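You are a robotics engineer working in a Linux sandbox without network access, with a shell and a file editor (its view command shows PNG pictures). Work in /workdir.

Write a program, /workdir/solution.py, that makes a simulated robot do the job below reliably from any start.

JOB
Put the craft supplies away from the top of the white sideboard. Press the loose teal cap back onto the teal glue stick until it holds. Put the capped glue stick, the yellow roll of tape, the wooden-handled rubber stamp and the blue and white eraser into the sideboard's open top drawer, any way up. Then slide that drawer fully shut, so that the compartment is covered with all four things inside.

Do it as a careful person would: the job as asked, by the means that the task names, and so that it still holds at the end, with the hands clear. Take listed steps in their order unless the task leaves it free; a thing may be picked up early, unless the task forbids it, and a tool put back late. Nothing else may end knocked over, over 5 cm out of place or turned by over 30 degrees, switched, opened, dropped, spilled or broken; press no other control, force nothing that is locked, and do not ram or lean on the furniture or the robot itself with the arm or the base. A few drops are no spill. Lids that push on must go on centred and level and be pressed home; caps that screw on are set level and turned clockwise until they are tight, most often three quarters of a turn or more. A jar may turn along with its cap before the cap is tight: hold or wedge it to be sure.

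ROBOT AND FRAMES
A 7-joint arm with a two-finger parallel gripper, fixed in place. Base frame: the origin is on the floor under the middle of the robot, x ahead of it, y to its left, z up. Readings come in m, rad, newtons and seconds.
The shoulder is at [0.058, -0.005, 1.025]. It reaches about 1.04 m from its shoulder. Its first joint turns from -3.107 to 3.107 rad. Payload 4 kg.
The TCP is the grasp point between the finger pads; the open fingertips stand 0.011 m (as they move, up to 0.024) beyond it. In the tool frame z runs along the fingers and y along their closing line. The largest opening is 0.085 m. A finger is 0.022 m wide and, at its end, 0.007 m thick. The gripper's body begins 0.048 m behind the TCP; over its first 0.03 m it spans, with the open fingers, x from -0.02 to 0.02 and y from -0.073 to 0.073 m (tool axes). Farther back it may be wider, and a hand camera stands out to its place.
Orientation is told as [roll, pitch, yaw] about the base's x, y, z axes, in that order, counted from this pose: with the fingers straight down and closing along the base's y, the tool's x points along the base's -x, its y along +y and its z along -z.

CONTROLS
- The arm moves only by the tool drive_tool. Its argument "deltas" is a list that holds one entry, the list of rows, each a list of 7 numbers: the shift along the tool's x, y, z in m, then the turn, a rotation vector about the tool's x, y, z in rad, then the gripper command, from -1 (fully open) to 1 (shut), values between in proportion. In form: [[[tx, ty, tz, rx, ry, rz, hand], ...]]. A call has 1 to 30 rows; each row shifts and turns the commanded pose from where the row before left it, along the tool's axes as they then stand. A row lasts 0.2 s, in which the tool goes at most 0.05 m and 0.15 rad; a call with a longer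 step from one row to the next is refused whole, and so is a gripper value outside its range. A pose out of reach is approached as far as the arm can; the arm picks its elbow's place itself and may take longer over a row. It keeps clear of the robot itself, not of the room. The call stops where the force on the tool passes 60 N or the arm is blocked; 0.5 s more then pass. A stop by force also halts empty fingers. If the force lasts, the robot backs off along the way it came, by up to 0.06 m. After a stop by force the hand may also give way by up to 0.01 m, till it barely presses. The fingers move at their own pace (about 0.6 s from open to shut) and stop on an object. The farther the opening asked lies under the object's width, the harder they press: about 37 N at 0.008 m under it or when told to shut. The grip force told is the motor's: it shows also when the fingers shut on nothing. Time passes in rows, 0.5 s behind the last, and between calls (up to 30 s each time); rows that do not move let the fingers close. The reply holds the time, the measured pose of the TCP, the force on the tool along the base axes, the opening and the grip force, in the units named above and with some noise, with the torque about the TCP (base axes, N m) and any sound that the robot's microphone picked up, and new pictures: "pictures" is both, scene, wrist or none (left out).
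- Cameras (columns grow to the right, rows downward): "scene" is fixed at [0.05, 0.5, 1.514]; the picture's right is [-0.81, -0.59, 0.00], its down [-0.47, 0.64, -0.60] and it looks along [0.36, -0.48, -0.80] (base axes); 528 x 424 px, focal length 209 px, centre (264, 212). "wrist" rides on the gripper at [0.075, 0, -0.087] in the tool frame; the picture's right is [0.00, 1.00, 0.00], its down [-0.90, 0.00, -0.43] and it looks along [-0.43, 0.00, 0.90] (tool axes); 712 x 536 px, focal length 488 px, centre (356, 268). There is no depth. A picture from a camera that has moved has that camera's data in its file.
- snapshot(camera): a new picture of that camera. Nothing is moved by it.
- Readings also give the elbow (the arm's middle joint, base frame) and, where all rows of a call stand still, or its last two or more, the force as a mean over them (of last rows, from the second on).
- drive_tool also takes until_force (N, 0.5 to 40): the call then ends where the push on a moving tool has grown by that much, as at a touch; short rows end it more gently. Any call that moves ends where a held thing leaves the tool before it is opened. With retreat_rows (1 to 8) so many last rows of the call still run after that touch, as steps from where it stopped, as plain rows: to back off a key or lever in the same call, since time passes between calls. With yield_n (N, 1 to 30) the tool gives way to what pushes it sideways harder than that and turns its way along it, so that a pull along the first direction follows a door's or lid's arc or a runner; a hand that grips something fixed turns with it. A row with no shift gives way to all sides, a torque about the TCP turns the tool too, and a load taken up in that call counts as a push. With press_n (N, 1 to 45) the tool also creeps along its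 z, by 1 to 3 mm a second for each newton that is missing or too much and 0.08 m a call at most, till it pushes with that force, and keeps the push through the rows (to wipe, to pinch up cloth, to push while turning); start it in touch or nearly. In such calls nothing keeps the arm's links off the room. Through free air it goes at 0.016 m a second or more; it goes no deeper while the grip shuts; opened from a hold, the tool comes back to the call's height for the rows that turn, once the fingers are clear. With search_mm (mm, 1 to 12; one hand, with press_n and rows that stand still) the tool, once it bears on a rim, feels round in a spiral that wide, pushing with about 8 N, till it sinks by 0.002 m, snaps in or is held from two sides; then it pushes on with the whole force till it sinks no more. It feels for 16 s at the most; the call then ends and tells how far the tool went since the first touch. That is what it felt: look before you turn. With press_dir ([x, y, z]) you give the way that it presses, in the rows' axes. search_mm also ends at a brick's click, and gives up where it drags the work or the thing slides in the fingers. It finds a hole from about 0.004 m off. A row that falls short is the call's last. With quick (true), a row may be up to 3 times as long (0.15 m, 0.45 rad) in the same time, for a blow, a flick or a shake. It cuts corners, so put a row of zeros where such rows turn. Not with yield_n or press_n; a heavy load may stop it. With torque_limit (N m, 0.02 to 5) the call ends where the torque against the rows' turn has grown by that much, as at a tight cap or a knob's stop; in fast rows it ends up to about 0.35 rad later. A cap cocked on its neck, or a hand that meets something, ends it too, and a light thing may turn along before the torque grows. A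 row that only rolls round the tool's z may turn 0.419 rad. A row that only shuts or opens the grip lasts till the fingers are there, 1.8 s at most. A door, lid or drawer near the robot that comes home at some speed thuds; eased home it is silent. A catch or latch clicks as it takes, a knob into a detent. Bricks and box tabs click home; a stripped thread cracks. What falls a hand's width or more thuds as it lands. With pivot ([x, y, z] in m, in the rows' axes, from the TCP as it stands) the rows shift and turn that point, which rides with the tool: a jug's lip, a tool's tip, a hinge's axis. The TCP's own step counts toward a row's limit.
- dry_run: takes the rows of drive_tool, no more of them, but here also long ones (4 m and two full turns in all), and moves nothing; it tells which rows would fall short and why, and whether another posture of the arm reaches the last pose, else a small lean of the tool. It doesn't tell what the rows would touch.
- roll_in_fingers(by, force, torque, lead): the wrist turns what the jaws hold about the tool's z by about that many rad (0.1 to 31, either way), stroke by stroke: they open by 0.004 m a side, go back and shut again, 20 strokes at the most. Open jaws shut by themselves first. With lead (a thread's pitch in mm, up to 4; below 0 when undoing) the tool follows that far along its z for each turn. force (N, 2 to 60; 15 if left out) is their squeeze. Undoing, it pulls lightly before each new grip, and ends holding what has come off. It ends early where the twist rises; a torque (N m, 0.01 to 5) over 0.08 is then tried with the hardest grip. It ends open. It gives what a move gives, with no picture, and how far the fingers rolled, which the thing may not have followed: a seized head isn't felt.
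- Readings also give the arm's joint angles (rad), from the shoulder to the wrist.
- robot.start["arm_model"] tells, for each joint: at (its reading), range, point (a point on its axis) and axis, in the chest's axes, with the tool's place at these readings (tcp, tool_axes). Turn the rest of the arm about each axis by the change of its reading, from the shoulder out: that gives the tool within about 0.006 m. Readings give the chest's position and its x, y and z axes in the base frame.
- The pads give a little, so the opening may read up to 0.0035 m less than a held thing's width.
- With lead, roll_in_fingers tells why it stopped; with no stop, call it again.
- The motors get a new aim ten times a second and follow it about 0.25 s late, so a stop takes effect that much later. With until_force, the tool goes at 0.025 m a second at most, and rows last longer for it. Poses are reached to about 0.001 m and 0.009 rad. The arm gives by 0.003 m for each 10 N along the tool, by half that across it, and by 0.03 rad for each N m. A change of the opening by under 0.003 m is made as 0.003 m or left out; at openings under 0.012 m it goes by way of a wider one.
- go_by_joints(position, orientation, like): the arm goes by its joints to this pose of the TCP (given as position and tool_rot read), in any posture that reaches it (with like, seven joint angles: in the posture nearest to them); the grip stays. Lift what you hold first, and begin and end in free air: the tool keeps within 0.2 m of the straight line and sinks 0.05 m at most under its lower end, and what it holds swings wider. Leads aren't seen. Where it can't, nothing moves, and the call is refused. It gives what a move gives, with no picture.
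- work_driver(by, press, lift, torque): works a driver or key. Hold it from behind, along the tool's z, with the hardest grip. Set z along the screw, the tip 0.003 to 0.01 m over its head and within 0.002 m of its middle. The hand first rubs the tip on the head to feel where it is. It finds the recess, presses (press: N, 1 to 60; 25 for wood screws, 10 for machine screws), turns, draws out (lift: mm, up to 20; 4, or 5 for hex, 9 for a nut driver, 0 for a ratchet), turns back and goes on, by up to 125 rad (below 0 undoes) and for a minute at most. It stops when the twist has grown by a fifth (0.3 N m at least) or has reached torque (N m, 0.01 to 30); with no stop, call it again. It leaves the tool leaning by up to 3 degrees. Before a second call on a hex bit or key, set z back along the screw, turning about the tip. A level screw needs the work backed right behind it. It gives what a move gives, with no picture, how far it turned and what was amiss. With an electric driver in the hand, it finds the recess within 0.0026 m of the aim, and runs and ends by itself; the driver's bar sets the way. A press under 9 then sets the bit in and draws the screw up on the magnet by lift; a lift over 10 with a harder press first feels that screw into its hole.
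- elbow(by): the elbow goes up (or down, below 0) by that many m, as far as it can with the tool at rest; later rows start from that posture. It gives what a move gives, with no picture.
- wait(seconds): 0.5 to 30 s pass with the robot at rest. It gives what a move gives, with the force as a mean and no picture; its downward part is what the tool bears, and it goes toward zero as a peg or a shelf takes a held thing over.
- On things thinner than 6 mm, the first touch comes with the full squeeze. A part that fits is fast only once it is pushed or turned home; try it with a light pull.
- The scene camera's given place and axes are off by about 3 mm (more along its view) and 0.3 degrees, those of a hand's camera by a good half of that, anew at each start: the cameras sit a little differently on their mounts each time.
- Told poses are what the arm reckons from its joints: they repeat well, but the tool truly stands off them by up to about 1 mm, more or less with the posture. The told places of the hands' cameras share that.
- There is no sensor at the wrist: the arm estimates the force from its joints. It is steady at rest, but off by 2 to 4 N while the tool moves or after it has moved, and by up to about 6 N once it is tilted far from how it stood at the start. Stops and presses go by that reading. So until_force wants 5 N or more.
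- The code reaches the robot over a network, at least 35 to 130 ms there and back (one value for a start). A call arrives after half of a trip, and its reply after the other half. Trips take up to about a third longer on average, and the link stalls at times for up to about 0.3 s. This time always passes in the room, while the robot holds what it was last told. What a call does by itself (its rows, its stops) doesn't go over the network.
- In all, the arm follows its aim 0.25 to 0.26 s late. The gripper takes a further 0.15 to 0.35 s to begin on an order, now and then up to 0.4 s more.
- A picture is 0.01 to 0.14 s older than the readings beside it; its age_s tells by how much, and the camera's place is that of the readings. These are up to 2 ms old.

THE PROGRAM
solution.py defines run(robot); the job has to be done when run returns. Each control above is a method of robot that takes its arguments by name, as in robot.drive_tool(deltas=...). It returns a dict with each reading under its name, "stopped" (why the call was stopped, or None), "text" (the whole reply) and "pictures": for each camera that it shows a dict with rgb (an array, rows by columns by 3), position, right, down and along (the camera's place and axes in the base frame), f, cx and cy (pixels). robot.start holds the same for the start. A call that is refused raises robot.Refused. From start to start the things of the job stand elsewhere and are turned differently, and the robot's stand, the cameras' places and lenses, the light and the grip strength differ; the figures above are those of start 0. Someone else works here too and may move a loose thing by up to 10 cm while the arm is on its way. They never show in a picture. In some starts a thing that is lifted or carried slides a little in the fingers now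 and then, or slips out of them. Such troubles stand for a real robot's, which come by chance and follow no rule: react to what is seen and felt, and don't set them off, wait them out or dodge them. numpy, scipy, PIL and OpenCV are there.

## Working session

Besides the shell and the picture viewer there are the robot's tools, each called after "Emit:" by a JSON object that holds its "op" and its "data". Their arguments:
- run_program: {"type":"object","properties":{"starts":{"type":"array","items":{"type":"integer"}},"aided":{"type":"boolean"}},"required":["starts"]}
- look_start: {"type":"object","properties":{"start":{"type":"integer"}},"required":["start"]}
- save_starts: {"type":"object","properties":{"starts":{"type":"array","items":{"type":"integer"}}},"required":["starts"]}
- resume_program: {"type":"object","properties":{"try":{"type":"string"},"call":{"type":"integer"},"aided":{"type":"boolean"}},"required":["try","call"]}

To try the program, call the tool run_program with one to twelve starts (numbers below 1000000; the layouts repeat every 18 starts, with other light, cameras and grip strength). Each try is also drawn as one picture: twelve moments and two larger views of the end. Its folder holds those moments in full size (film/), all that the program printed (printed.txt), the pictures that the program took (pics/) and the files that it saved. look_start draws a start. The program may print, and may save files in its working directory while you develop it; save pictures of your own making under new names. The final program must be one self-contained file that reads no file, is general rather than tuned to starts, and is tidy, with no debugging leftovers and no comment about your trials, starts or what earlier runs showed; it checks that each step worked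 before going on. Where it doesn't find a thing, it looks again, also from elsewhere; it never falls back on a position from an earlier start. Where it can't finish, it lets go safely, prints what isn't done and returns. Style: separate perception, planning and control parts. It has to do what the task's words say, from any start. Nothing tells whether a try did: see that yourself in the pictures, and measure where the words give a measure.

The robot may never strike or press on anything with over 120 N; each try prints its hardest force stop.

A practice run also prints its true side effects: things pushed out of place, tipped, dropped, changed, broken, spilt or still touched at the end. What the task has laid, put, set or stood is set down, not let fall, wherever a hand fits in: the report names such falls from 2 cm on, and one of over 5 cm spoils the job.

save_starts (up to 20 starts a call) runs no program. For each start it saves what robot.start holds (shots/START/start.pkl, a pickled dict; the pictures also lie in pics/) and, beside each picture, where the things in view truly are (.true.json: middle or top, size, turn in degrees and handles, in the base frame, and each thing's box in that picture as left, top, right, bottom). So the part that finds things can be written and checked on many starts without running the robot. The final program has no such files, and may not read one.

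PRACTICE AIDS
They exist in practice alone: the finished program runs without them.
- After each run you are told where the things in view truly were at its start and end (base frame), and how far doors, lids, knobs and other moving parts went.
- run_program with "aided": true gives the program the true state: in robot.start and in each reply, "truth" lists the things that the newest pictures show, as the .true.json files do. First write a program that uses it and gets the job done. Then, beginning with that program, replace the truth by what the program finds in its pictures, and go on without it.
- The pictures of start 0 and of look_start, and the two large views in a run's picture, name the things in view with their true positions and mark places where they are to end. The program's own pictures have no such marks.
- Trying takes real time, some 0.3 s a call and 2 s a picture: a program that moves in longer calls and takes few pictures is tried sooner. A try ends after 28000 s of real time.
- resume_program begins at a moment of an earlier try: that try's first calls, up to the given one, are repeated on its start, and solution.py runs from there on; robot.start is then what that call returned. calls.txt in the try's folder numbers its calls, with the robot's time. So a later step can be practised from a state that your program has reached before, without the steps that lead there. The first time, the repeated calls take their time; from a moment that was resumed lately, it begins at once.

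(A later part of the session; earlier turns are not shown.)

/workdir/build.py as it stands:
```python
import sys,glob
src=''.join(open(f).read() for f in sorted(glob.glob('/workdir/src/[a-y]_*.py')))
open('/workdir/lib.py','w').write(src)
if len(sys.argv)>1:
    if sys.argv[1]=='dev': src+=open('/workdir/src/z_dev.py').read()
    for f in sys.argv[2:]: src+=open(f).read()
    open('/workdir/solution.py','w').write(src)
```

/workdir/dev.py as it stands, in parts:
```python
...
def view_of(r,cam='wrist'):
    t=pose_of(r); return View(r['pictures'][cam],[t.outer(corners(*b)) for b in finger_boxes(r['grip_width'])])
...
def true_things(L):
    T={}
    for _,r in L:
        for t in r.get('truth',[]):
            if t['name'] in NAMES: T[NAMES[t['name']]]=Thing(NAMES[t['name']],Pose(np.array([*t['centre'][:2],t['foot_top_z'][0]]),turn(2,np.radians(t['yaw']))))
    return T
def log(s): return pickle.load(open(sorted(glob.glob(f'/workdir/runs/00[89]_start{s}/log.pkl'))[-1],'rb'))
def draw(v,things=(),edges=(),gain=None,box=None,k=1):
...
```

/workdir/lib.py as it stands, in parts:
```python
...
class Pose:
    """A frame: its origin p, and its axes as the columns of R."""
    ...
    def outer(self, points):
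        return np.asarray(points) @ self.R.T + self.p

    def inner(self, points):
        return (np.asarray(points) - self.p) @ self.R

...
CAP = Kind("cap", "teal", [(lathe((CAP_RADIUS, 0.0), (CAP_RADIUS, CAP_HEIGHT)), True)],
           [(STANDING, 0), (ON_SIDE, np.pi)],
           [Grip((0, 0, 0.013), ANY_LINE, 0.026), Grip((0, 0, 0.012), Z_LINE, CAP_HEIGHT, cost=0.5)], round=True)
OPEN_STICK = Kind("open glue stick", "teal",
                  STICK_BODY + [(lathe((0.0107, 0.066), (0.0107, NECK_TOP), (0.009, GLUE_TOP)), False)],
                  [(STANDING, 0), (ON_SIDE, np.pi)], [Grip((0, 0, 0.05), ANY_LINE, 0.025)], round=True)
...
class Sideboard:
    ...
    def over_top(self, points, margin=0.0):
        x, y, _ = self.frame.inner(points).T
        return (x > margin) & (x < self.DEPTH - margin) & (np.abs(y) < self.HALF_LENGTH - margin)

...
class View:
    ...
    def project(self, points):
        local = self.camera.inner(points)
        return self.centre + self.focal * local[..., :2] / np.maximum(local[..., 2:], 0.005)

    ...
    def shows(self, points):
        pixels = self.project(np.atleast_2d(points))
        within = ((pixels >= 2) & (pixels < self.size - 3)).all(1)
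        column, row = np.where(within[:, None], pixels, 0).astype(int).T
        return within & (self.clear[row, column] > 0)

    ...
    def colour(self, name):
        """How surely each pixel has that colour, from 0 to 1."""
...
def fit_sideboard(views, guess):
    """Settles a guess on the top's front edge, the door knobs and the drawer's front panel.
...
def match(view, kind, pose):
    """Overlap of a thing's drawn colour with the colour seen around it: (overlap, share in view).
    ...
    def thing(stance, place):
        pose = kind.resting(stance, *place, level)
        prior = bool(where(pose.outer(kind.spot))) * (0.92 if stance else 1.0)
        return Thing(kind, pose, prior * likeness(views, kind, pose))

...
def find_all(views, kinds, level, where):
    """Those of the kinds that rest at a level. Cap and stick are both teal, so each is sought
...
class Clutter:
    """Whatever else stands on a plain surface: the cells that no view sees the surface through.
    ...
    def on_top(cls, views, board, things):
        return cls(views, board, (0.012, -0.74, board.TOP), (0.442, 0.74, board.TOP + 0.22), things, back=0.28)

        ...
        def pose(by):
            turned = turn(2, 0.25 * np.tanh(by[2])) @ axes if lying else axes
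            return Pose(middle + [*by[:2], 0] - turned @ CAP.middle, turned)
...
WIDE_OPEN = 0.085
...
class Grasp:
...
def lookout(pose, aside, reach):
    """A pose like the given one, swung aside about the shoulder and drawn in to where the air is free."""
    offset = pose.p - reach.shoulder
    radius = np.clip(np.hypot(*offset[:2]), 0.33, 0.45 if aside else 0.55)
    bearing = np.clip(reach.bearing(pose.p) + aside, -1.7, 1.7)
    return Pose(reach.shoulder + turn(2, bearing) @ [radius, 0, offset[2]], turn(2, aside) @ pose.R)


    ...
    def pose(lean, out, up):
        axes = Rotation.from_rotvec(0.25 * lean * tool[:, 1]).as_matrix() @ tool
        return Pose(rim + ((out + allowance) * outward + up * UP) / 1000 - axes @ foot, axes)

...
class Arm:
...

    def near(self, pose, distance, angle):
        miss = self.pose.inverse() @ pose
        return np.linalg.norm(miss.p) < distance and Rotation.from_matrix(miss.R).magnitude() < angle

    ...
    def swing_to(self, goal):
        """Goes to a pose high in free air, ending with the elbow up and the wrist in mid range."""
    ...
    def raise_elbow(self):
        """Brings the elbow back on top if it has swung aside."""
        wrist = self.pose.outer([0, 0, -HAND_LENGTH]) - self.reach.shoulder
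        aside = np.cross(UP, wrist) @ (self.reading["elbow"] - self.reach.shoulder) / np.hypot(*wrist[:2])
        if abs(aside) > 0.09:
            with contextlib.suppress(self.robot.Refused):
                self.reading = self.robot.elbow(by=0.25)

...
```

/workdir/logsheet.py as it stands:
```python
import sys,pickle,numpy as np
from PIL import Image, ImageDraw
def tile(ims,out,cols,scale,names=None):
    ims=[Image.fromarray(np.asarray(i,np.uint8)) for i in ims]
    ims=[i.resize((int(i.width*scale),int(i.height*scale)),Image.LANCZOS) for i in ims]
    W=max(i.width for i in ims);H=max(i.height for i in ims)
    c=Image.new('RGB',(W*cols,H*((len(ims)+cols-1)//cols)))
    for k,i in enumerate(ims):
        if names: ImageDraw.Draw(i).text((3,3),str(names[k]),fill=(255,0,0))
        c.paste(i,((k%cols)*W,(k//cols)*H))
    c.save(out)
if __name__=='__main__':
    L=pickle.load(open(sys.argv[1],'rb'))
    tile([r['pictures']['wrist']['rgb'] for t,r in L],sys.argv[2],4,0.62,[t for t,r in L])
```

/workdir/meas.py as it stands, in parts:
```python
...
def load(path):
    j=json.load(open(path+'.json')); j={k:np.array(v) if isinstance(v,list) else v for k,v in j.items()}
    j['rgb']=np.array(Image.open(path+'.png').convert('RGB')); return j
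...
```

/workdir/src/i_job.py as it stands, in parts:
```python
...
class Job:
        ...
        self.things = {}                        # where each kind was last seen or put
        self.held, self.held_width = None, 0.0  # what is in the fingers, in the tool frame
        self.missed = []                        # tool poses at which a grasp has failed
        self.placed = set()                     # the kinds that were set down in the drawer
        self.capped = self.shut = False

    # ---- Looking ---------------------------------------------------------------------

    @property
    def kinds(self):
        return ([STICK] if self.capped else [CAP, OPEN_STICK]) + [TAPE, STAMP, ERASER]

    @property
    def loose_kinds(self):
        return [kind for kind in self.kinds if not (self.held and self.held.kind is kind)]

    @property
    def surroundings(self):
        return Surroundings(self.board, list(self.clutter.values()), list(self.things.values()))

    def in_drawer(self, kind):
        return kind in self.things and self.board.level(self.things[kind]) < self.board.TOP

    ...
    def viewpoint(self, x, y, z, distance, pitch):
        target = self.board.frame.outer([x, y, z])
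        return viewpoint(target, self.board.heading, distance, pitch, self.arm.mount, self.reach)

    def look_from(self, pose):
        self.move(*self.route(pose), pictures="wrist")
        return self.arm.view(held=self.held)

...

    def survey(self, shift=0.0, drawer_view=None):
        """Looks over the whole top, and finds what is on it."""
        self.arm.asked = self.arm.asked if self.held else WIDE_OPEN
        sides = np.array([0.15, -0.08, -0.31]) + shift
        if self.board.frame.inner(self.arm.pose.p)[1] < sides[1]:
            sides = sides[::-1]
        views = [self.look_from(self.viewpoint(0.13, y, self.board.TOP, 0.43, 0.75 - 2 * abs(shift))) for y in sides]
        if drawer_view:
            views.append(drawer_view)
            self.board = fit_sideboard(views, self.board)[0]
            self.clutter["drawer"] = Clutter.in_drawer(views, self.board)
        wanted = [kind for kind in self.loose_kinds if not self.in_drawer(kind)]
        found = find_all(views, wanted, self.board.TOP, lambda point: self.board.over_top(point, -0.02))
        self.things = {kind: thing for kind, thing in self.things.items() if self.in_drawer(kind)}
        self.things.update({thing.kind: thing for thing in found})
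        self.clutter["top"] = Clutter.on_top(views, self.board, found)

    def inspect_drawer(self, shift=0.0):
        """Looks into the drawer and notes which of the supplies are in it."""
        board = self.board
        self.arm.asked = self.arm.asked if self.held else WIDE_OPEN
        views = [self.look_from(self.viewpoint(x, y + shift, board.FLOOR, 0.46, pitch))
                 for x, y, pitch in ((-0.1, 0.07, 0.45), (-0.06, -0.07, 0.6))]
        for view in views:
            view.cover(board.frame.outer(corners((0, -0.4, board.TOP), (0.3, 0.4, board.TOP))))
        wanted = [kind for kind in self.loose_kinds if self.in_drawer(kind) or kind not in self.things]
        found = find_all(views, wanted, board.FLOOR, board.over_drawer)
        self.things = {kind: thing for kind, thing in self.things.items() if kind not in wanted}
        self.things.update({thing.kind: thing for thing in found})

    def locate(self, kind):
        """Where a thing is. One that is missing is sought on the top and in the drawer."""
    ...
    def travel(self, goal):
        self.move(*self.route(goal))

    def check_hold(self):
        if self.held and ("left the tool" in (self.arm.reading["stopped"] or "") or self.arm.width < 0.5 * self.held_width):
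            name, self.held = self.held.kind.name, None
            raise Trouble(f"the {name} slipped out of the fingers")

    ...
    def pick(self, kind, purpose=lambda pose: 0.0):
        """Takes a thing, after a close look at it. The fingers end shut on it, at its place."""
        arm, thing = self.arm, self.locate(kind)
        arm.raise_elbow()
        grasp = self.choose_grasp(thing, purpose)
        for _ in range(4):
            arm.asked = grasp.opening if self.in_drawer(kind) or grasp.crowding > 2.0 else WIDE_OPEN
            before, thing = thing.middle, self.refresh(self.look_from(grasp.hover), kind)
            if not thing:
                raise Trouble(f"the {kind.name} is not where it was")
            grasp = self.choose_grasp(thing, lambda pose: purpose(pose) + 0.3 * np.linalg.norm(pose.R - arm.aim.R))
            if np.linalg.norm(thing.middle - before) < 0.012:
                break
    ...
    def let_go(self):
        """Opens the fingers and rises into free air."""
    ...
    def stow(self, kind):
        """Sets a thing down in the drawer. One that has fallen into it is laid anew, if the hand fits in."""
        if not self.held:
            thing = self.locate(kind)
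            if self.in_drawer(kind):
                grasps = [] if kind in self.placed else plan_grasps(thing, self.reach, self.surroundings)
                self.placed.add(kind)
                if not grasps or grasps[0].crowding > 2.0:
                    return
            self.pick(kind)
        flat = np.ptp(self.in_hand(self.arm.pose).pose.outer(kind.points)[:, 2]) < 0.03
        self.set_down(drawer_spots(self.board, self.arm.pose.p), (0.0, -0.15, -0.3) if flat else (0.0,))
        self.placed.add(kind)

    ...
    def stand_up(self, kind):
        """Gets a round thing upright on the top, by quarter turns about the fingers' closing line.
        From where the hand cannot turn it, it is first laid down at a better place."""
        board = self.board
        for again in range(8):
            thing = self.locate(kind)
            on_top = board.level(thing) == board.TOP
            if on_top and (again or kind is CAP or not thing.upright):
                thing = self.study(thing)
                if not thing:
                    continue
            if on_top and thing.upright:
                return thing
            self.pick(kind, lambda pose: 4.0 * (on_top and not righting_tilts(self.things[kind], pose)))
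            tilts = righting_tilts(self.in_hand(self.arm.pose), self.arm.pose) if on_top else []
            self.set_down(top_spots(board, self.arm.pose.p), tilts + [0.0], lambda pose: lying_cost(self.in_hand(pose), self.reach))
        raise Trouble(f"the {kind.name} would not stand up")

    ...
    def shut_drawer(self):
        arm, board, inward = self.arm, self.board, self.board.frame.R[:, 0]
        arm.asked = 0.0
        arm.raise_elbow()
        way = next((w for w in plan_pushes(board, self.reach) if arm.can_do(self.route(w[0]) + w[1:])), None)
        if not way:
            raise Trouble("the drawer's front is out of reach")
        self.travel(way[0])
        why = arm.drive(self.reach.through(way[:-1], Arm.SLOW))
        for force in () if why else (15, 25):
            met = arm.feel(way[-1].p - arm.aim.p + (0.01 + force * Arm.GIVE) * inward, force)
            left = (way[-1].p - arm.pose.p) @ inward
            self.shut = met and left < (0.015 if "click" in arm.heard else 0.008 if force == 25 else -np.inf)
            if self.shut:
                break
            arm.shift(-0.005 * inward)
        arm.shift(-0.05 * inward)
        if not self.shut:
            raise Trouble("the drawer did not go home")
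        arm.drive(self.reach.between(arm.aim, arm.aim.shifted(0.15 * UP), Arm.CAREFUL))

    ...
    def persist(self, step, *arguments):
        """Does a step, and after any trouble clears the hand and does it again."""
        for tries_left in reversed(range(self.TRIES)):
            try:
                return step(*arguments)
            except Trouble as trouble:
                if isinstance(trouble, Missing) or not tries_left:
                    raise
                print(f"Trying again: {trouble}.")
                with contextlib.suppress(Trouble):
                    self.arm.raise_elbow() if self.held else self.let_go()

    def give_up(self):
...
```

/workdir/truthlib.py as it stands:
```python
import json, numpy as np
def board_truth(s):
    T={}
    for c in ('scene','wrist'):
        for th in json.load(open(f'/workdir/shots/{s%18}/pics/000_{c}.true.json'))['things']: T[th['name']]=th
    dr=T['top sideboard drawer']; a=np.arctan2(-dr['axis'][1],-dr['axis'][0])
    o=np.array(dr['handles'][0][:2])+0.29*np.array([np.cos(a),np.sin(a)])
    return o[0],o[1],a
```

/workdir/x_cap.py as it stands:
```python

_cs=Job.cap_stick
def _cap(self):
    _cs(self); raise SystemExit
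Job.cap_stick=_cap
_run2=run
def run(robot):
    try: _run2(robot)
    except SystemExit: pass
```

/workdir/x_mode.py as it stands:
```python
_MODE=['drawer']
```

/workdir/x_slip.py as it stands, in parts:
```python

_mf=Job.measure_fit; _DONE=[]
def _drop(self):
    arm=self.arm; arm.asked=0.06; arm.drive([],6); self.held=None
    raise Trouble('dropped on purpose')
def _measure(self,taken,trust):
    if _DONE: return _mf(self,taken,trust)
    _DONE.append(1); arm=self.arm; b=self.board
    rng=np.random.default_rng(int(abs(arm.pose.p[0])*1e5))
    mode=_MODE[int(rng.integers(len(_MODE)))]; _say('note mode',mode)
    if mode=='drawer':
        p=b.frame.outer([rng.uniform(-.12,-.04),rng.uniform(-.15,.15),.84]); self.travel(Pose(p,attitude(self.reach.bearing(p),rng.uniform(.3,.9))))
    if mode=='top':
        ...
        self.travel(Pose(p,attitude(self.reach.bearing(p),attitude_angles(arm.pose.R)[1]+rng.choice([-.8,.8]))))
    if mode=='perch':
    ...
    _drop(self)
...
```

```bash
cd /workdir && grep -E "^  #|^>(study|survey|pick|cap_stick)" runs/025_start8/trace.txt | cut -c1-150 | head -24; grep -E "PIC|^>survey" runs/025_start7/trace.txt | awk '{print $1,$NF}' | tr '\n' ' '
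```

```text
  #1 go_by_joints t9.2 p[0.4827, 0.0748, 1.1336] w0.0853 F[-0.5, 0.0, 0.9] q[-0.0, -0.1, -0.2, 1.8, 0.1, 0.9, -0.1] position=[0.4826004817037411, 0.07
  #2 1 t10.0 p[0.4828, 0.0747, 1.1335] w0.0853 F[-0.45, -0.03, 0.92] q[-0.0, -0.1, -0.2, 1.8, 0.1, 0.9, -0.1]   g0.1 PIC1
>survey _ 0 _
  #3 10 t15.8 p[0.6398, 0.2003, 1.095] w0.0853 F[0.99, -0.29, -0.02] q[0.2, 0.3, -0.3, 1.6, 0.5, 0.6, -0.6]   g0.1 PIC2
  #4 10 t18.5 p[0.6387, -0.0101, 1.096] w0.0853 F[-0.47, -1.06, 0.54] q[-0.3, 0.2, -0.3, 1.8, 0.1, 0.4, -0.1]   g0.0 PIC3
  #5 10 t21.2 p[0.6407, -0.2214, 1.097] w0.0853 F[-0.2, -0.46, -0.3] q[-0.8, 0.3, -0.4, 1.6, -0.1, 0.5, 0.3]   g0.1 PIC4
>cap_stick _
>study _ <cap [0.7309, 0.1339, 0.812] up1.00 L0.82>
  #6 15 t32.5 p[0.6328, 0.1586, 0.9513] w0.0853 F[-0.28, 0.06, -0.42] q[1.3, 0.7, 1.0, 2.0, 0.2, 0.0, -1.0]   g0.0 PIC5
  #7 18 t38.0 p[0.7279, 0.0327, 0.9514] w0.0853 F[0.57, -1.13, 2.35] q[-0.2, 1.2, 0.3, 0.6, 2.1, -1.8, -1.2]   g0.1 PIC6
>pick _ cap _
  #14 5 t46.0 p[0.7279, 0.0327, 0.9515] w0.0853 F[0.66, -1.1, 2.25] q[-0.2, 1.2, 0.3, 0.6, 2.1, -1.8, -1.2]   g0.0 
  #15 6 t47.8 p[0.7281, 0.0321, 0.9919] w0.0853 F[1.1, -1.1, 1.5] q[-0.2, 1.1, 0.3, 0.5, 2.0, -1.8, -1.3]   g0.1 
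  #16 3 t49.0 p[0.7283, 0.0316, 1.0217] w0.0853 F[0.98, -1.73, 2.14] q[-0.3, 1.1, 0.3, 0.4, 2.0, -1.9, -1.4]   g0.1 
>cap_stick _
>study _ <cap [0.7097, 0.0903, 0.886] up1.00 L0.00> 0.01
  #17 12 t52.4 p[0.6262, 0.0339, 1.0254] w0.0853 F[0.55, 0.21, 0.89] q[0.0, 0.4, 0.4, 1.9, 1.7, -0.8, -1.2]   g0.0 PIC7
  #18 18 t57.0 p[0.675, 0.184, 1.0252] w0.0853 F[-0.06, -0.12, 0.46] q[0.9, 1.1, 0.9, 0.7, 0.2, 1.6, -1.6]   g0.1 PIC8
>survey _ 0
  #19 16 t61.0 p[0.646, 0.2013, 1.0964] w0.0853 F[0.47, -0.11, 0.82] q[0.6, 0.3, 0.2, 1.6, 0.2, 0.5, -0.4]   g0.2 PIC9
  #20 10 t63.6 p[0.6437, -0.0098, 1.0952] w0.0853 F[0.72, -1.12, 0.78] q[0.1, 0.2, 0.1, 1.8, -0.1, 0.4, 0.1]   g0.2 PIC10
  #21 10 t66.4 p[0.6454, -0.2206, 1.0936] w0.0853 F[-0.11, -1.13, 0.34] q[-0.4, 0.3, 0.1, 1.6, -0.4, 0.6, 0.6]   g0.1 PIC11
>study _ <cap [0.73, 0.1339, 0.812] up1.00 L0.81>
  #22 15 t74.5 p[0.6327, 0.1594, 0.9516] w0.0853 F[0.4, -0.17, -0.32] q[1.3, 0.7, 1.1, 2.0, -0.4, 0.0, -0.5]   g0.1 PIC12
#2 PIC1 >survey _ #3 PIC2 #4 PIC3 #5 PIC4 #6 PIC5 #7 PIC6 #10 PIC7 #13 PIC8 #21 PIC9 #22 PIC10 >survey 0 #23 PIC11 #24 PIC12 #25 PIC13 #26 PIC14 #27 PIC15 #28 PIC16 #30 PIC17 #33 PIC18 #43 PIC19 #44 PIC20 >survey 0 #45 PIC21 #46 PIC22 #47 PIC23 #48 PIC24 #49 PIC25 >survey 0.12 #50 PIC26 #51 PIC27 #52 PIC28 #53 PIC29 >survey -0.1 #54 PIC30 #55 PIC31 #56 PIC32 #57 PIC33 #58 PIC34 #59 PIC35 #60 PIC36 
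```

```bash
cd /workdir && cat > t20.py <<'E'
from dev import *
L=pickle.load(open('runs/025_start7/log.pkl','rb')); T=true_things(L[:5]); t=T[OPEN_STICK]
ims=[];lab=[]
for i in (1,2,21,22,23,26,27,28,30,31,32):
    v=view_of(L[i][1]); c=t.middle
    px=v.project(c).astype(int); h=60
    if not v.shows(c)[0]: print(i,'not in view',px); continue
    s=v.camera.p-t.pose.outer(OPEN_STICK.spot); sl=np.hypot(*s[:2])/np.linalg.norm(s)
    im=draw(v,[t],box=(px[0]-h,px[1]-h,px[0]+h,px[1]+h),k=2); ims.append(im); lab.append(f'{i} sl{sl:.2f} {np.round(match(v,OPEN_STICK,t.pose),2)}')
    m=np.pad(v.colour('teal'),400)[px[1]-h+400:px[1]+h+400,px[0]-h+400:px[0]+h+400]
    ims.append(cv2.resize(np.repeat((m*255).astype(np.uint8)[...,None],3,2),(240,240))); lab.append('')
tile(ims,'v/a.png',6,1,lab)
E
python t20.py
```

```text
21 not in view [-171  456]
22 not in view [138 362]
28 not in view [569 408]
31 not in view [ 24 402]
32 not in view [-283  529]
```

View /workdir/v/a.png

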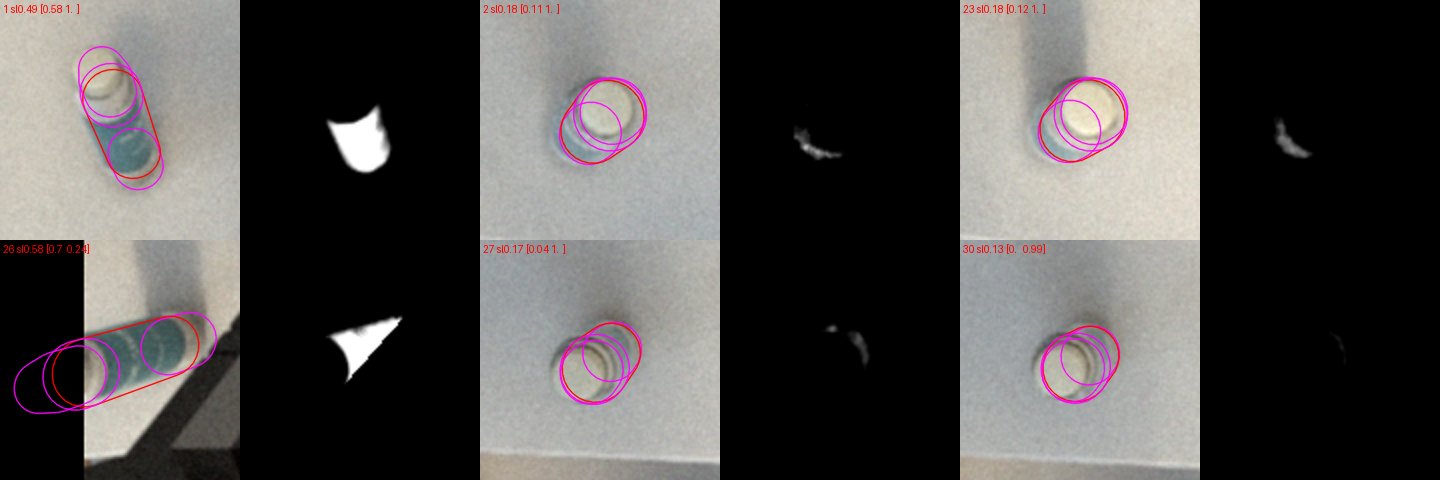

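```bash
cd /workdir && python - <<'E'
import re,glob,numpy as np
for d in sorted(glob.glob('runs/02[0-3]_start*')):
    t=open(d+'/trace.txt').read()
    q=np.array([eval(m) for m in re.findall(r' q(\[[^\]]*\])',t)])
    b=re.findall(r'=fit_sideboard \[<board (\[[^\]]*\])',t)[-1]
    print(d[5:],b,'q3',q[:,2].min(),q[:,2].max(),'q5',q[:,4].min(),q[:,4].max(),'q6',q[:,5].min(),q[:,5].max(),'q7',q[:,6].min(),q[:,6].max(), 'cant',t.count('can_do False'))
import pickle
print(pickle.load(open('runs/025_start8/log.pkl','rb'))[0][1]['arm_model']['range'])
E
```

```text
020_start11 [-0.0, -0.637, 0.179, 0.281] q3 -0.7 0.6 q5 -0.5 0.2 q6 -0.2 1.2 q7 -1.2 1.3 cant 0
020_start12 [-0.986, -0.671, -0.473, 0.0] q3 -0.3 0.1 q5 -0.1 -0.0 q6 0.7 0.9 q7 0.0 0.1 cant 0
020_start13 [0.787, -0.639, 0.131, 0.279] q3 -1.0 1.2 q5 -0.4 1.2 q6 -0.5 1.2 q7 -2.2 0.7 cant 0
020_start14 [-0.003, -0.637, -0.272, 0.281] q3 -0.2 0.7 q5 -0.4 0.3 q6 -0.2 1.6 q7 -0.9 1.5 cant 0
022_start12 [-0.785, -0.637, 0.181, 0.279] q3 -0.7 1.1 q5 -0.8 0.3 q6 -0.3 1.1 q7 -0.9 1.2 cant 0
022_start16 [-0.0, -0.639, -0.069, 0.279] q3 -0.9 0.8 q5 -0.6 0.5 q6 -0.3 1.2 q7 -0.9 1.4 cant 0
022_start17 [-1.571, -0.637, -0.271, 0.28] q3 -0.4 1.0 q5 -0.7 0.6 q6 -0.3 1.5 q7 -1.7 1.2 cant 0
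022_start7 [0.783, -0.638, 0.025, 0.28] q3 -1.6 0.8 q5 -1.5 1.1 q6 -0.1 1.7 q7 -0.6 2.7 cant 0
022_start8 [-0.002, -0.638, -0.071, 0.281] q3 -1.4 1.4 q5 -1.2 1.0 q6 -0.4 1.5 q7 -1.5 2.1 cant 0
022_start9 [0.001, -0.634, -0.17, 0.278] q3 -0.5 0.8 q5 -0.2 0.5 q6 -0.2 1.3 q7 -0.9 0.8 cant 0
023_start10 [1.571, -0.641, 0.132, 0.28] q3 -0.4 -0.1 q5 -0.1 0.4 q6 0.2 0.9 q7 -0.3 0.3 cant 0
023_start12 [-0.785, -0.637, 0.182, 0.28] q3 -0.4 -0.1 q5 -0.2 0.2 q6 0.3 1.0 q7 -0.2 0.5 cant 0
[[-3.05433, 3.05433], [-2.19911, 2.19911], [-3.05433, 3.05433], [0.03491, 2.53073], [-3.05433, 3.05433], [-2.04204, 2.04204], [-3.05433, 3.05433]]
```

```bash
cd /workdir && cat > ed.py <<'E'
def sub(p,a,b):
    p='/workdir/src/'+{'A':'a_head','B':'b_models','C':'c_view','D':'d_board','F':'e_find','R':'f_rims','G':'g_plan','H':'h_arm','J':'i_job','Z':'z_dev'}[p]+'.py'
    s=open(p).read(); assert s.count(a)==1,(p,a,s.count(a)); open(p,'w').write(s.replace(a,b))
E
python - <<'E'
from ed import sub
s=open('src/i_job.py').read(); a=s.index('    def survey('); b=s.index('    def inspect_drawer(')
s=s[:a]+'''    def survey(self, shift=0.0, drawer_view=None):
        """Looks over the whole top and finds what is on it: from above, and if that is not enough, from the front."""
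        self.arm.asked = self.arm.asked if self.held else WIDE_OPEN
        wanted, views = [kind for kind in self.loose_kinds if not self.in_drawer(kind)], []
        for x, pitch in ((0.13, 0.75 - 2 * abs(shift)), (0.0, 0.8)):
            sides = np.array([0.15, -0.08, -0.31]) + shift
            if self.board.frame.inner(self.arm.pose.p)[1] < sides[1]:
                sides = sides[::-1]
            views += [self.look_from(self.viewpoint(x, y, self.board.TOP, 0.43, pitch)) for y in sides]
            if drawer_view and drawer_view not in views:
                views.append(drawer_view)
                self.board = fit_sideboard(views, self.board)[0]
                self.clutter["drawer"] = Clutter.in_drawer(views, self.board)
            found = find_all(views, wanted, self.board.TOP, lambda point: self.board.over_top(point, -0.02))
            if len(found) == len(wanted):
                break
        self.things = {kind: thing for kind, thing in self.things.items() if self.in_drawer(kind)}
        self.things.update({thing.kind: thing for thing in found})
        self.clutter["top"] = Clutter.on_top(views, self.board, found)

'''+s[b:]
open('src/i_job.py','w').write(s)
sub('H','''    def near(self, pose''','''    @property
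    def twisted(self):
        """Whether a joint that rolls has wound toward its end."""
        return bool((np.abs(self.reading["joint angles"][2::2]) > [1.7, 1.6, 2.3]).any())

    def near(self, pose''')
sub('J','''    def check_hold(self):''','''    def unwind(self):
        """Brings the arm back to an easy posture, if it has drifted from it."""
        if self.arm.twisted and not self.held:
            pose = lookout(self.viewpoint(-0.1, 0, 0.75, 0.5, 0.55), 0, self.reach)
            with contextlib.suppress(Stopped):
                self.travel(Pose(pose.p, self.arm.aim.R))
            if self.arm.pose.p[2] > self.board.TOP + 0.25:
                self.arm.swing_to(pose)
        self.arm.raise_elbow()

    def check_hold(self):''')
sub('J','''        arm, thing = self.arm, self.locate(kind)
        arm.raise_elbow()
''','''        arm, thing = self.arm, self.locate(kind)
        self.unwind()
''')
sub('J','''        arm.asked = 0.0
        arm.raise_elbow()
''','''        self.unwind()
        arm.asked = 0.0
''')
sub('J','''                    self.arm.raise_elbow() if self.held else self.let_go()
''','''                    if not self.held:
                        self.let_go()
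                    self.unwind()
''')
sub('J','''        for again in range(8):''','''        for _ in range(8):''')
sub('J','''            if on_top and (again or kind is CAP or not thing.upright):''','''            if on_top and not thing.upright:''')
E
python build.py dev x_cap.py x_mode.py x_slip.py
```

```text
(no output)
```

Emit:
{"op": "run_program", "data": {"starts": [7,8,3], "aided": true}}

```text
start 7: the program ran to its end; ended at 319 s after 106 calls; force stops 0; side effects: none; picture: runs/026_start7/film.png
truly, at the start (base frame, m): glue stick middle [0.443, 0.526, 0.842], turned 44.0 degrees; washi tape roll middle [0.53, 0.638, 0.807], turned 44.0 degrees; top sideboard drawer inside top [0.431, 0.389, 0.576], turned -45.0 degrees; rubber stamp middle [0.841, 0.319, 0.839], turned 99.0 degrees; eraser middle [0.563, 0.373, 0.806], turned 60.0 degrees; top sideboard drawer middle [0.388, 0.345, 0.628], slid to 0.28 (shut 0.0, open 0.348)
truly, at the end (base frame, m): glue stick middle [0.443, 0.526, 0.842], turned 44.0 degrees; washi tape roll middle [0.53, 0.638, 0.807], turned 44.0 degrees; top sideboard drawer inside top [0.431, 0.389, 0.576], turned -45.0 degrees; rubber stamp middle [0.841, 0.319, 0.839], turned 99.0 degrees; eraser middle [0.563, 0.373, 0.806], turned 60.0 degrees; top sideboard drawer middle [0.388, 0.345, 0.628], slid to 0.28 (shut 0.0, open 0.348); kitchen scale tare button middle [0.414, 0.676, 0.819], slid to -0.0 (shut 0.0, open 0.002)
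truly, parts that move: top sideboard drawer slides from 0 (shut) to 348 (open) mm: 280 at the start, 280 to 280 on the way, 280 at the end; kitchen scale tare button slides from 0 (shut) to 2 (open) mm: -0 at the start, -0 to -0 on the way, -0 at the end; Advent journal cover turns from 0 (shut) to 175 (open) degrees: -0 at the start, -0 to -0 on the way, -0 at the end; middle sideboard drawer slides from 0 (shut) to 348 (open) mm: 0 at the start, 0 to 0 on the way, 0 at the end; book press crank turns from 0 (shut) to 2520 (open) degrees: 0.1 at the start, 0.1 to 0.1 on the way, 0.1 at the end
Trying again: dropped on purpose.
Trying again: the arm fell short of a pose.
Trying again: the arm fell short of a pose.
Trying again: the cap is out of reach.
Trying again: the cap is out of reach.
Trying again: the cap is out of reach.
Trying again: the arm fell short of a pose.
Giving up: the arm fell short of a pose.
Not done: the cap is not on the glue stick; the glue stick is not in the drawer; the tape is not in the drawer; the stamp is not in the drawer; the eraser is not in the drawer; the drawer is not shut.

start 8: the program ran to its end; ended at 328 s after 102 calls; force stops 0; side effects: glue stick/cap is still touched; picture: runs/026_start8/film.png
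truly, at the start (base frame, m): glue stick middle [0.708, 0.09, 0.842], turned -98.0 degrees; washi tape roll middle [0.838, 0.114, 0.807], turned 87.0 degrees; top sideboard drawer inside top [0.58, 0.07, 0.576], turned -90.0 degrees; rubber stamp middle [0.903, -0.07, 0.839], turned 84.0 degrees; eraser middle [0.742, -0.1, 0.806], turned 109.0 degrees; top sideboard drawer middle [0.518, 0.07, 0.628], slid to 0.28 (shut 0.0, open 0.348)
truly, at the end (base frame, m): glue stick middle [0.706, 0.091, 0.844], turned -97.0 degrees; washi tape roll middle [0.838, 0.114, 0.807], turned 87.0 degrees; top sideboard drawer inside top [0.579, 0.07, 0.576], turned -90.0 degrees; eraser middle [0.742, -0.1, 0.806], turned 109.0 degrees; top sideboard drawer middle [0.518, 0.07, 0.628], slid to 0.28 (shut 0.0, open 0.348); glue stick cap middle [0.707, 0.092, 0.881], turned 101.0 degrees; art brush middle [0.972, 0.027, 0.924], turned 94.0 degrees; measuring jug middle [0.968, 0.214, 0.872], turned -60.0 degrees; tall glass middle [0.986, 0.012, 0.875], turned 0.0 degrees; kitchen scale middle [0.798, 0.424, 0.809], turned -90.0 degrees; sponge middle [0.728, -0.31, 0.816]; water mister middle [1.008, 0.424, 0.912], turned -90.0 degrees
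truly, parts that move: top sideboard drawer slides from 0 (shut) to 348 (open) mm: 280 at the start, 280 to 280 on the way, 280 at the end; kitchen scale tare button slides from 0 (shut) to 2 (open) mm: -0 at the start, -0 to -0 on the way, -0 at the end; Advent journal cover turns from 0 (shut) to 175 (open) degrees: -0 at the start, -0 to -0 on the way, -0 at the end; water mister trigger turns from 0 (shut) to 20 (open) degrees: -0 at the start, -0 to -0 on the way, -0 at the end; middle sideboard drawer slides from 0 (shut) to 348 (open) mm: 0 at the start, 0 to 0 on the way, 0 at the end
Trying again: the cap slipped out of the fingers.
Trying again: the cap slipped out of the fingers.

start 3: the program ran to its end; ended at 231 s after 74 calls; force stops 0; side effects: none; picture: runs/026_start3/film.png
truly, at the start (base frame, m): glue stick middle [0.63, 0.351, 0.842], turned -23.0 degrees; washi tape roll middle [0.77, 0.376, 0.807], turned -82.0 degrees; top sideboard drawer inside top [0.53, 0.42, 0.576], turned -90.0 degrees; rubber stamp middle [0.694, 0.161, 0.839], turned -135.0 degrees; eraser middle [0.893, 0.21, 0.806], turned 80.0 degrees; top sideboard drawer middle [0.468, 0.42, 0.628], slid to 0.28 (shut 0.0, open 0.348)
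truly, at the end (base frame, m): glue stick middle [0.63, 0.351, 0.842], turned -23.0 degrees; washi tape roll middle [0.77, 0.376, 0.807], turned -82.0 degrees; top sideboard drawer inside top [0.53, 0.42, 0.576], turned -90.0 degrees; rubber stamp middle [0.694, 0.161, 0.839], turned -135.0 degrees; eraser middle [0.893, 0.21, 0.806], turned 80.0 degrees; top sideboard drawer middle [0.468, 0.42, 0.628], slid to 0.28 (shut 0.0, open 0.348); thread spool middle [0.381, 0.318, 0.597], turned -88.0 degrees; thread spool middle [0.383, 0.366, 0.597], turned -86.0 degrees; thread spool middle [0.384, 0.414, 0.597], turned -102.0 degrees; glue stick cap middle [0.628, 0.375, 0.587], turned -171.0 degrees
truly, parts that move: top sideboard drawer slides from 0 (shut) to 348 (open) mm: 280 at the start, 280 to 280 on the way, 280 at the end; kitchen scale tare button slides from 0 (shut) to 2 (open) mm: -0 at the start, -0 to -0 on the way, -0 at the end; water mister trigger turns from 0 (shut) to 20 (open) degrees: -0 at the start, -0 to -0 on the way, -0 at the end; Advent journal cover turns from 0 (shut) to 175 (open) degrees: -0 at the start, -0 to -0 on the way, -0 at the end
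Trying again: dropped on purpose.
Trying again: the cap is out of reach.
Trying again: the cap is out of reach.
Trying again: the cap is out of reach.
Trying again: the cap is out of reach.
Trying again: the cap is out of reach.
Trying again: the cap is out of reach.
Giving up: the cap is out of reach.
Not done: the cap is not on the glue stick; the glue stick is not in the drawer; the tape is not in the drawer; the stamp is not in the drawer; the eraser is not in the drawer; the drawer is not shut.
```

```bash
cd /workdir && cat > tr.sh <<'E'
#!/bin/bash
# condensed trace: tr.sh RUN [from] [count]
grep -vE "fit_rims|^=find <(tape|stamp|eraser)|^=find None|^>locate|^=locate|^>choose_grasp|^=plan_grasps|^>refresh|^=can_do True|^>unwind|^>lower|^=plan_set|^=stand_up" runs/$1/trace.txt | grep -vE "^  #" | sed -E 's/, /,/g' | uniq | cut -c1-${4:-170} | tail -n +${2:-1} | head -${3:-60}
E
chmod +x tr.sh; ./tr.sh 026_start7 18 50; echo; ./tr.sh 026_start8 14 75
```

```text
=choose_grasp <grasp <[0.5873,0.5205,0.8289] [0.87,0.35,-0.0]> 0.026 0.052>
=match [0.8818 0.9992]
note mode drawer
!cap_stick Trouble dropped on purpose
>let_go _
>cap_stick _
>study _ <cap [0.442,0.5293,0.886] up1.00 L0.00> 0.01
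>stand_up _ cap
>survey _ 0
=find <open glue stick [0.4412,0.53,0.8418] up1.00 L0.69>
>inspect_drawer _ 0
  TRUTH glue stick cap [0.593,0.523,0.812] -> [0.529,0.447,0.588] tilt 89
  TEXT out of reach,approached as far as the arm can: row 1 (row 1: joint 3,5 at its end (1 is at the shoulder); short by 0.004 m and 0.035 rad)
  TEXT out of reach,approached as far as the arm can: row 3 (row 3: joint 3,5,7 at its end (1 is at the shoulder); short by 0.013 m and 0.017 rad)
!inspect_drawer Stopped the arm fell short of a pose
!locate Stopped the arm fell short of a pose
!stand_up Stopped the arm fell short of a pose
!cap_stick Stopped the arm fell short of a pose
>let_go _
  TEXT out of reach,approached as far as the arm can: row 3 (row 3: joint 3,5,7 at its end (1 is at the shoulder); short by 0.037 m and 0.017 rad)
>cap_stick _
>study _ <cap [0.4412,0.53,0.886] up1.00 L0.00> 0.01
  TEXT out of reach,approached as far as the arm can: row 4 (row 4: joint 3,5,7 at its end (1 is at the shoulder); short by 0.022 m and 0.087 rad)
!study Stopped the arm fell short of a pose
!cap_stick Stopped the arm fell short of a pose
>let_go _
  TEXT out of reach,approached as far as the arm can: row 2 (row 2: joint 3,5,7 at its end (1 is at the shoulder); short by 0.027 m and 0.0 rad)
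>cap_stick _
>study _ <cap [0.4412,0.53,0.886] up1.00 L0.00> 0.01
>stand_up _ cap
>survey _ 0
=find <open glue stick [0.4415,0.5311,0.8418] up1.00 L0.69>
>inspect_drawer _ 0
=find <cap [0.5279,0.4497,0.589] up0.00 L0.82>
>pick _ cap _
!choose_grasp Trouble the cap is out of reach
!pick Trouble the cap is out of reach
!stand_up Trouble the cap is out of reach
!cap_stick Trouble the cap is out of reach
>let_go _
>cap_stick _
>study _ <cap [0.4415,0.5311,0.886] up1.00 L0.00> 0.01
>stand_up _ cap
>survey _ 0
=find <open glue stick [0.4416,0.5302,0.8418] up1.00 L0.69>
>inspect_drawer _ 0
=find <cap [0.5274,0.449,0.589] up0.00 L0.82>
>pick _ cap _
  TEXT out of reach,approached as far as the arm can: row 1
!choose_grasp Trouble the cap is out of reach

>stand_up _ open glue stick
>pick _ cap _
=choose_grasp <grasp <[0.7286,0.1413,0.829] [-1.22,0.45,0.0]> 0.026 0.052>
=find <cap [0.73,0.134,0.812] up1.00 L0.94>
=refresh <cap [0.73,0.134,0.812] up1.00 L0.94>
=choose_grasp <grasp <[0.7274,0.141,0.829] [-1.22,0.45,0.0]> 0.026 0.052>
=match [0.9223 0.9991]
note mode drawer
!cap_stick Trouble the cap slipped out of the fingers
>let_go _
>cap_stick _
>study _ <cap [0.7093,0.0903,0.886] up1.00 L0.00> 0.01
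>stand_up _ cap
>survey _ 0
=find <open glue stick [0.7098,0.0905,0.8418] up1.00 L0.58>
>inspect_drawer _ 0
  TRUTH glue stick cap [0.73,0.134,0.812] -> [0.466,-0.007,0.587] tilt 180
=find <cap [0.4645,-0.0059,0.588] up-1.00 L0.66>
>pick _ cap _
=choose_grasp <grasp <[0.4689,-0.0059,0.6046] [0.0,-0.25,0.0]> 0.026 0.052>
=find <cap [0.4669,-0.0056,0.588] up-1.00 L0.68>
=refresh <cap [0.4669,-0.0056,0.588] up-1.00 L0.68>
=choose_grasp <grasp <[0.4695,-0.0056,0.604] [0.0,-0.15,0.0]> 0.026 0.052>
=match [0.7161 0.9994]
>set_down _ [[[0.6771,-0.2897,0.8] 1.894] [[0.6772,-0.2597,0.8] 1.823] ..] [0] _
>let_go _
>study _ <cap [0.7064,-0.0181,0.812] up-1.00 L0.00>
  TRUTH glue stick cap [0.466,-0.007,0.587] -> [0.705,-0.02,0.812] tilt 180
=find <cap [0.7063,-0.0188,0.812] up-1.00 L0.90>
=find <cap [0.7063,-0.0188,0.812] up-1.00 L0.88>
=find <cap [0.7063,-0.0188,0.812] up-1.00 L0.87>
=study <cap [0.7063,-0.0188,0.812] up-1.00 L0.87>
>pick _ cap _
=choose_grasp <grasp <[0.699,-0.0188,0.8289] [0.0,0.55,0.0]> 0.026 0.052>
=find <cap [0.7063,-0.0191,0.812] up-1.00 L0.96>
=find <open glue stick [0.7092,0.0927,0.8418] up1.00 L0.65>
=refresh <cap [0.7063,-0.0191,0.812] up-1.00 L0.87>
=choose_grasp <grasp <[0.6989,-0.0191,0.8289] [0.0,0.55,0.0]> 0.026 0.052>
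=match [0.9262 0.9991]
>set_down _ [[[0.6771,-0.2897,0.8] 1.648] [[0.6772,-0.2597,0.8] 1.559] ..] [-1.109 0] _
!set_down Trouble the cap slipped out of the fingers
!stand_up Trouble the cap slipped out of the fingers
!cap_stick Trouble the cap slipped out of the fingers
>let_go _
>cap_stick _
>study _ <cap [0.7098,0.0905,0.886] up1.00 L0.00> 0.01
  TRUTH glue stick cap [0.705,-0.02,0.812] -> [0.71,-0.027,0.813] tilt 90
>stand_up _ cap
>survey _ 0
=find <cap [0.7078,-0.0284,0.813] up0.00 L0.80>
=find <open glue stick [0.7085,0.0897,0.8418] up1.00 L0.50>
=find <open glue stick [0.7064,-0.0212,0.8125] up0.00 L0.53>
>study _ <cap [0.7078,-0.0284,0.813] up0.00 L0.80>
=find <cap [0.7098,-0.0269,0.813] up0.00 L0.84>
=find <cap [0.7098,-0.0252,0.813] up0.00 L0.82>
=find <cap [0.7093,-0.0278,0.813] up0.00 L0.81>
=study <cap [0.7093,-0.0278,0.813] up0.00 L0.81>
>pick _ cap _
=choose_grasp <grasp <[0.7082,-0.0248,0.828] [1.92,-0.15,0.0]> 0.026 0.052>
=find <cap [0.7092,-0.0245,0.813] up0.00 L0.91>
=refresh <cap [0.7092,-0.0245,0.813] up0.00 L0.81>
=choose_grasp <grasp <[0.7081,-0.0215,0.828] [1.92,-0.15,0.0]> 0.026 0.052>
=match [0.8932 0.9994]
>set_down _ [[[0.6771,-0.2897,0.8] 1.644] [[0.6772,-0.2597,0.8] 1.555] ..] [1.109 0] _
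>let_go _
  TEXT out of reach,approached as far as the arm can: row 1
>study _ <cap [0.7374,-0.0197,0.817] up0.89 L0.00>
  TRUTH glue stick cap [0.71,-0.027,0.813] -> [0.726,-0.016,0.812] tilt 0
=find <cap [0.7257,-0.0152,0.812] up1.00 L0.90>
=find <cap [0.7258,-0.0152,0.812] up1.00 L0.89>
=study <cap [0.7258,-0.0152,0.812] up1.00 L0.89>
>stand_up _ open glue stick
>pick _ cap _
=choose_grasp <grasp <[0.72,-0.0152,0.8289] [0.0,0.35,0.0]> 0.026 0.052>
=find <cap [0.7264,-0.015,0.812] up1.00 L0.94>
```

```bash
cd /workdir && grep -E "^  #|^>(study|survey|pick|cap_stick|inspect|unwind)" runs/026_start7/trace.txt | sed -E 's/ w0[^q]*q/ q/; s/position=.*//' | cut -c1-110 | sed -n '17,52p'; ./tr.sh 026_start3 25 22
```

```text
  #15 5 t46.6 p[0.425, 0.3575, 0.8395] q[0.8, 0.6, 0.1, 2.3, 0.1, -0.5, -0.1]   g0.1 
  #16 6 t48.5 p[0.4245, 0.3575, 0.8803] q[0.8, 0.5, 0.0, 2.3, 0.1, -0.4, -0.1]   g0.1 
  #17 3 t49.7 p[0.4245, 0.3574, 0.9105] q[0.8, 0.4, 0.0, 2.3, 0.1, -0.3, -0.1]   g0.0 
>unwind _
>cap_stick _
>study _ <cap [0.442, 0.5293, 0.886] up1.00 L0.00> 0.01
  #18 8 t52.1 p[0.383, 0.4462, 1.0239] q[0.9, 0.2, -0.0, 2.1, 0.1, -0.1, -0.1]   g0.0 PIC7
  #19 14 t58.4 p[0.3483, 0.5683, 1.0233] q[1.4, 1.0, -0.3, 0.7, -2.1, -1.8, 1.2]   g0.1 PIC8
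>survey _ 0
  #20 15 t62.1 p[0.3788, 0.5312, 1.0944] q[0.5, 0.4, -0.9, 1.6, -2.3, -0.7, 2.3]   g0.1 PIC9
  #21 10 t64.7 p[0.5263, 0.3817, 1.0945] q[-0.1, 0.4, -1.0, 1.7, -2.4, -0.5, 2.6]   g0.1 PIC10
  #22 10 t67.3 p[0.6766, 0.2325, 1.0939] q[-0.4, 0.7, -1.2, 1.5, -2.3, -0.7, 2.8]   g0.0 PIC11
  #23 8 t70.1 p[0.5691, 0.1377, 1.0871] q[-1.0, 0.6, -1.6, 1.9, -2.3, -0.5, 2.7]   g0.0 PIC12
  #24 10 t72.7 p[0.4228, 0.2814, 1.0874] q[-1.1, 0.3, -1.9, 2.1, -2.4, -0.4, 2.5]   g0.2 PIC13
  #25 10 t75.3 p[0.2799, 0.4266, 1.0875] q[-0.9, 0.0, -2.1, 2.1, -2.5, -0.4, 2.4]   g0.0 PIC14
>inspect_drawer _ 0
  #26 9 t80.9 p[0.3274, 0.3866, 0.924] q[-2.1, -0.3, -3.1, 2.1, -3.1, -0.3, 3.0]   g0.0 PIC15
  #27 3 t81.7 p[0.3274, 0.3866, 0.9241] q[-2.1, -0.3, -3.1, 2.1, -3.1, -0.3, 3.0]   g0.2 PIC16
  #28 3 t82.9 p[0.3274, 0.3866, 0.924] q[-2.1, -0.3, -3.1, 2.1, -3.1, -0.3, 3.0]   g0.1 PIC17
  #29 8 t84.4 p[0.3619, 0.3452, 0.9209] q[-2.3, -0.3, -3.1, 2.2, -3.1, -0.2, 3.1]   g0.0 PIC18
  #30 5 t85.9 p[0.3622, 0.3448, 0.9205] q[-2.3, -0.3, -3.1, 2.2, -3.1, -0.2, 3.1]   g0.0 
  #31 6 t88.0 p[0.362, 0.3453, 0.9604] q[-2.3, -0.2, -3.1, 2.1, -3.1, -0.3, 3.1]   g0.2 
  #32 3 t89.2 p[0.3616, 0.3459, 0.9906] q[-2.2, -0.1, -3.1, 2.1, -3.1, -0.4, 3.1]   g0.0 
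>unwind _
  #33 8 t90.4 p[0.3574, 0.3375, 1.0259] q[-2.2, -0.1, -3.0, 2.0, -3.1, -0.6, 3.1]   g0.1 
>cap_stick _
>study _ <cap [0.4412, 0.53, 0.886] up1.00 L0.00> 0.01
  #34 9 t91.8 p[0.366, 0.3823, 1.0243] q[-2.2, -0.1, -3.0, 2.1, -3.1, -0.3, 3.1]   g0.0 PIC19
  #35 5 t93.4 p[0.3658, 0.382, 1.0247] q[-2.2, -0.1, -3.0, 2.1, -3.1, -0.3, 3.1]   g0.0 
  #36 6 t95.2 p[0.3652, 0.3818, 1.0646] q[-2.2, -0.0, -3.0, 2.0, -3.1, -0.4, 3.1]   g0.0 
  #37 3 t97.1 p[0.365, 0.3817, 1.0943] q[-2.1, -0.0, -3.0, 1.9, -3.1, -0.5, 3.1]   g0.0 
>unwind _
  #38 7 t98.8 p[0.3639, 0.381, 1.0946] q[-2.1, -0.0, -3.0, 1.9, -3.1, -0.5, 3.1]   g0.1 
  #39 go_by_joints t110.3 p[0.3498, 0.3094, 1.133] q[-2.1, 0.1, -2.9, 1.8, 0.0, 0.9, 0.0] 
>cap_stick _
>study _ <cap [0.4412, 0.53, 0.886] up1.00 L0.00> 0.01
>cap_stick _
>study _ <cap [0.6292,0.3522,0.886] up1.00 L0.00> 0.01
>stand_up _ cap
>survey _ 0
=find <open glue stick [0.6277,0.3533,0.8418] up1.00 L0.76>
=find <open glue stick [0.6291,0.3526,0.8418] up1.00 L0.69>
>inspect_drawer _ 0
  TRUTH glue stick cap [0.709,0.4,0.812] -> [0.628,0.375,0.587] tilt 180
=find <cap [0.6269,0.3745,0.588] up-1.00 L0.81>
>pick _ cap _
!choose_grasp Trouble the cap is out of reach
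!pick Trouble the cap is out of reach
!stand_up Trouble the cap is out of reach
!cap_stick Trouble the cap is out of reach
>let_go _
>cap_stick _
>study _ <cap [0.6291,0.3526,0.886] up1.00 L0.00> 0.01
>stand_up _ cap
>inspect_drawer _ 0
=find <cap [0.6262,0.375,0.588] up-1.00 L0.81>
>pick _ cap _
!choose_grasp Trouble the cap is out of reach
```

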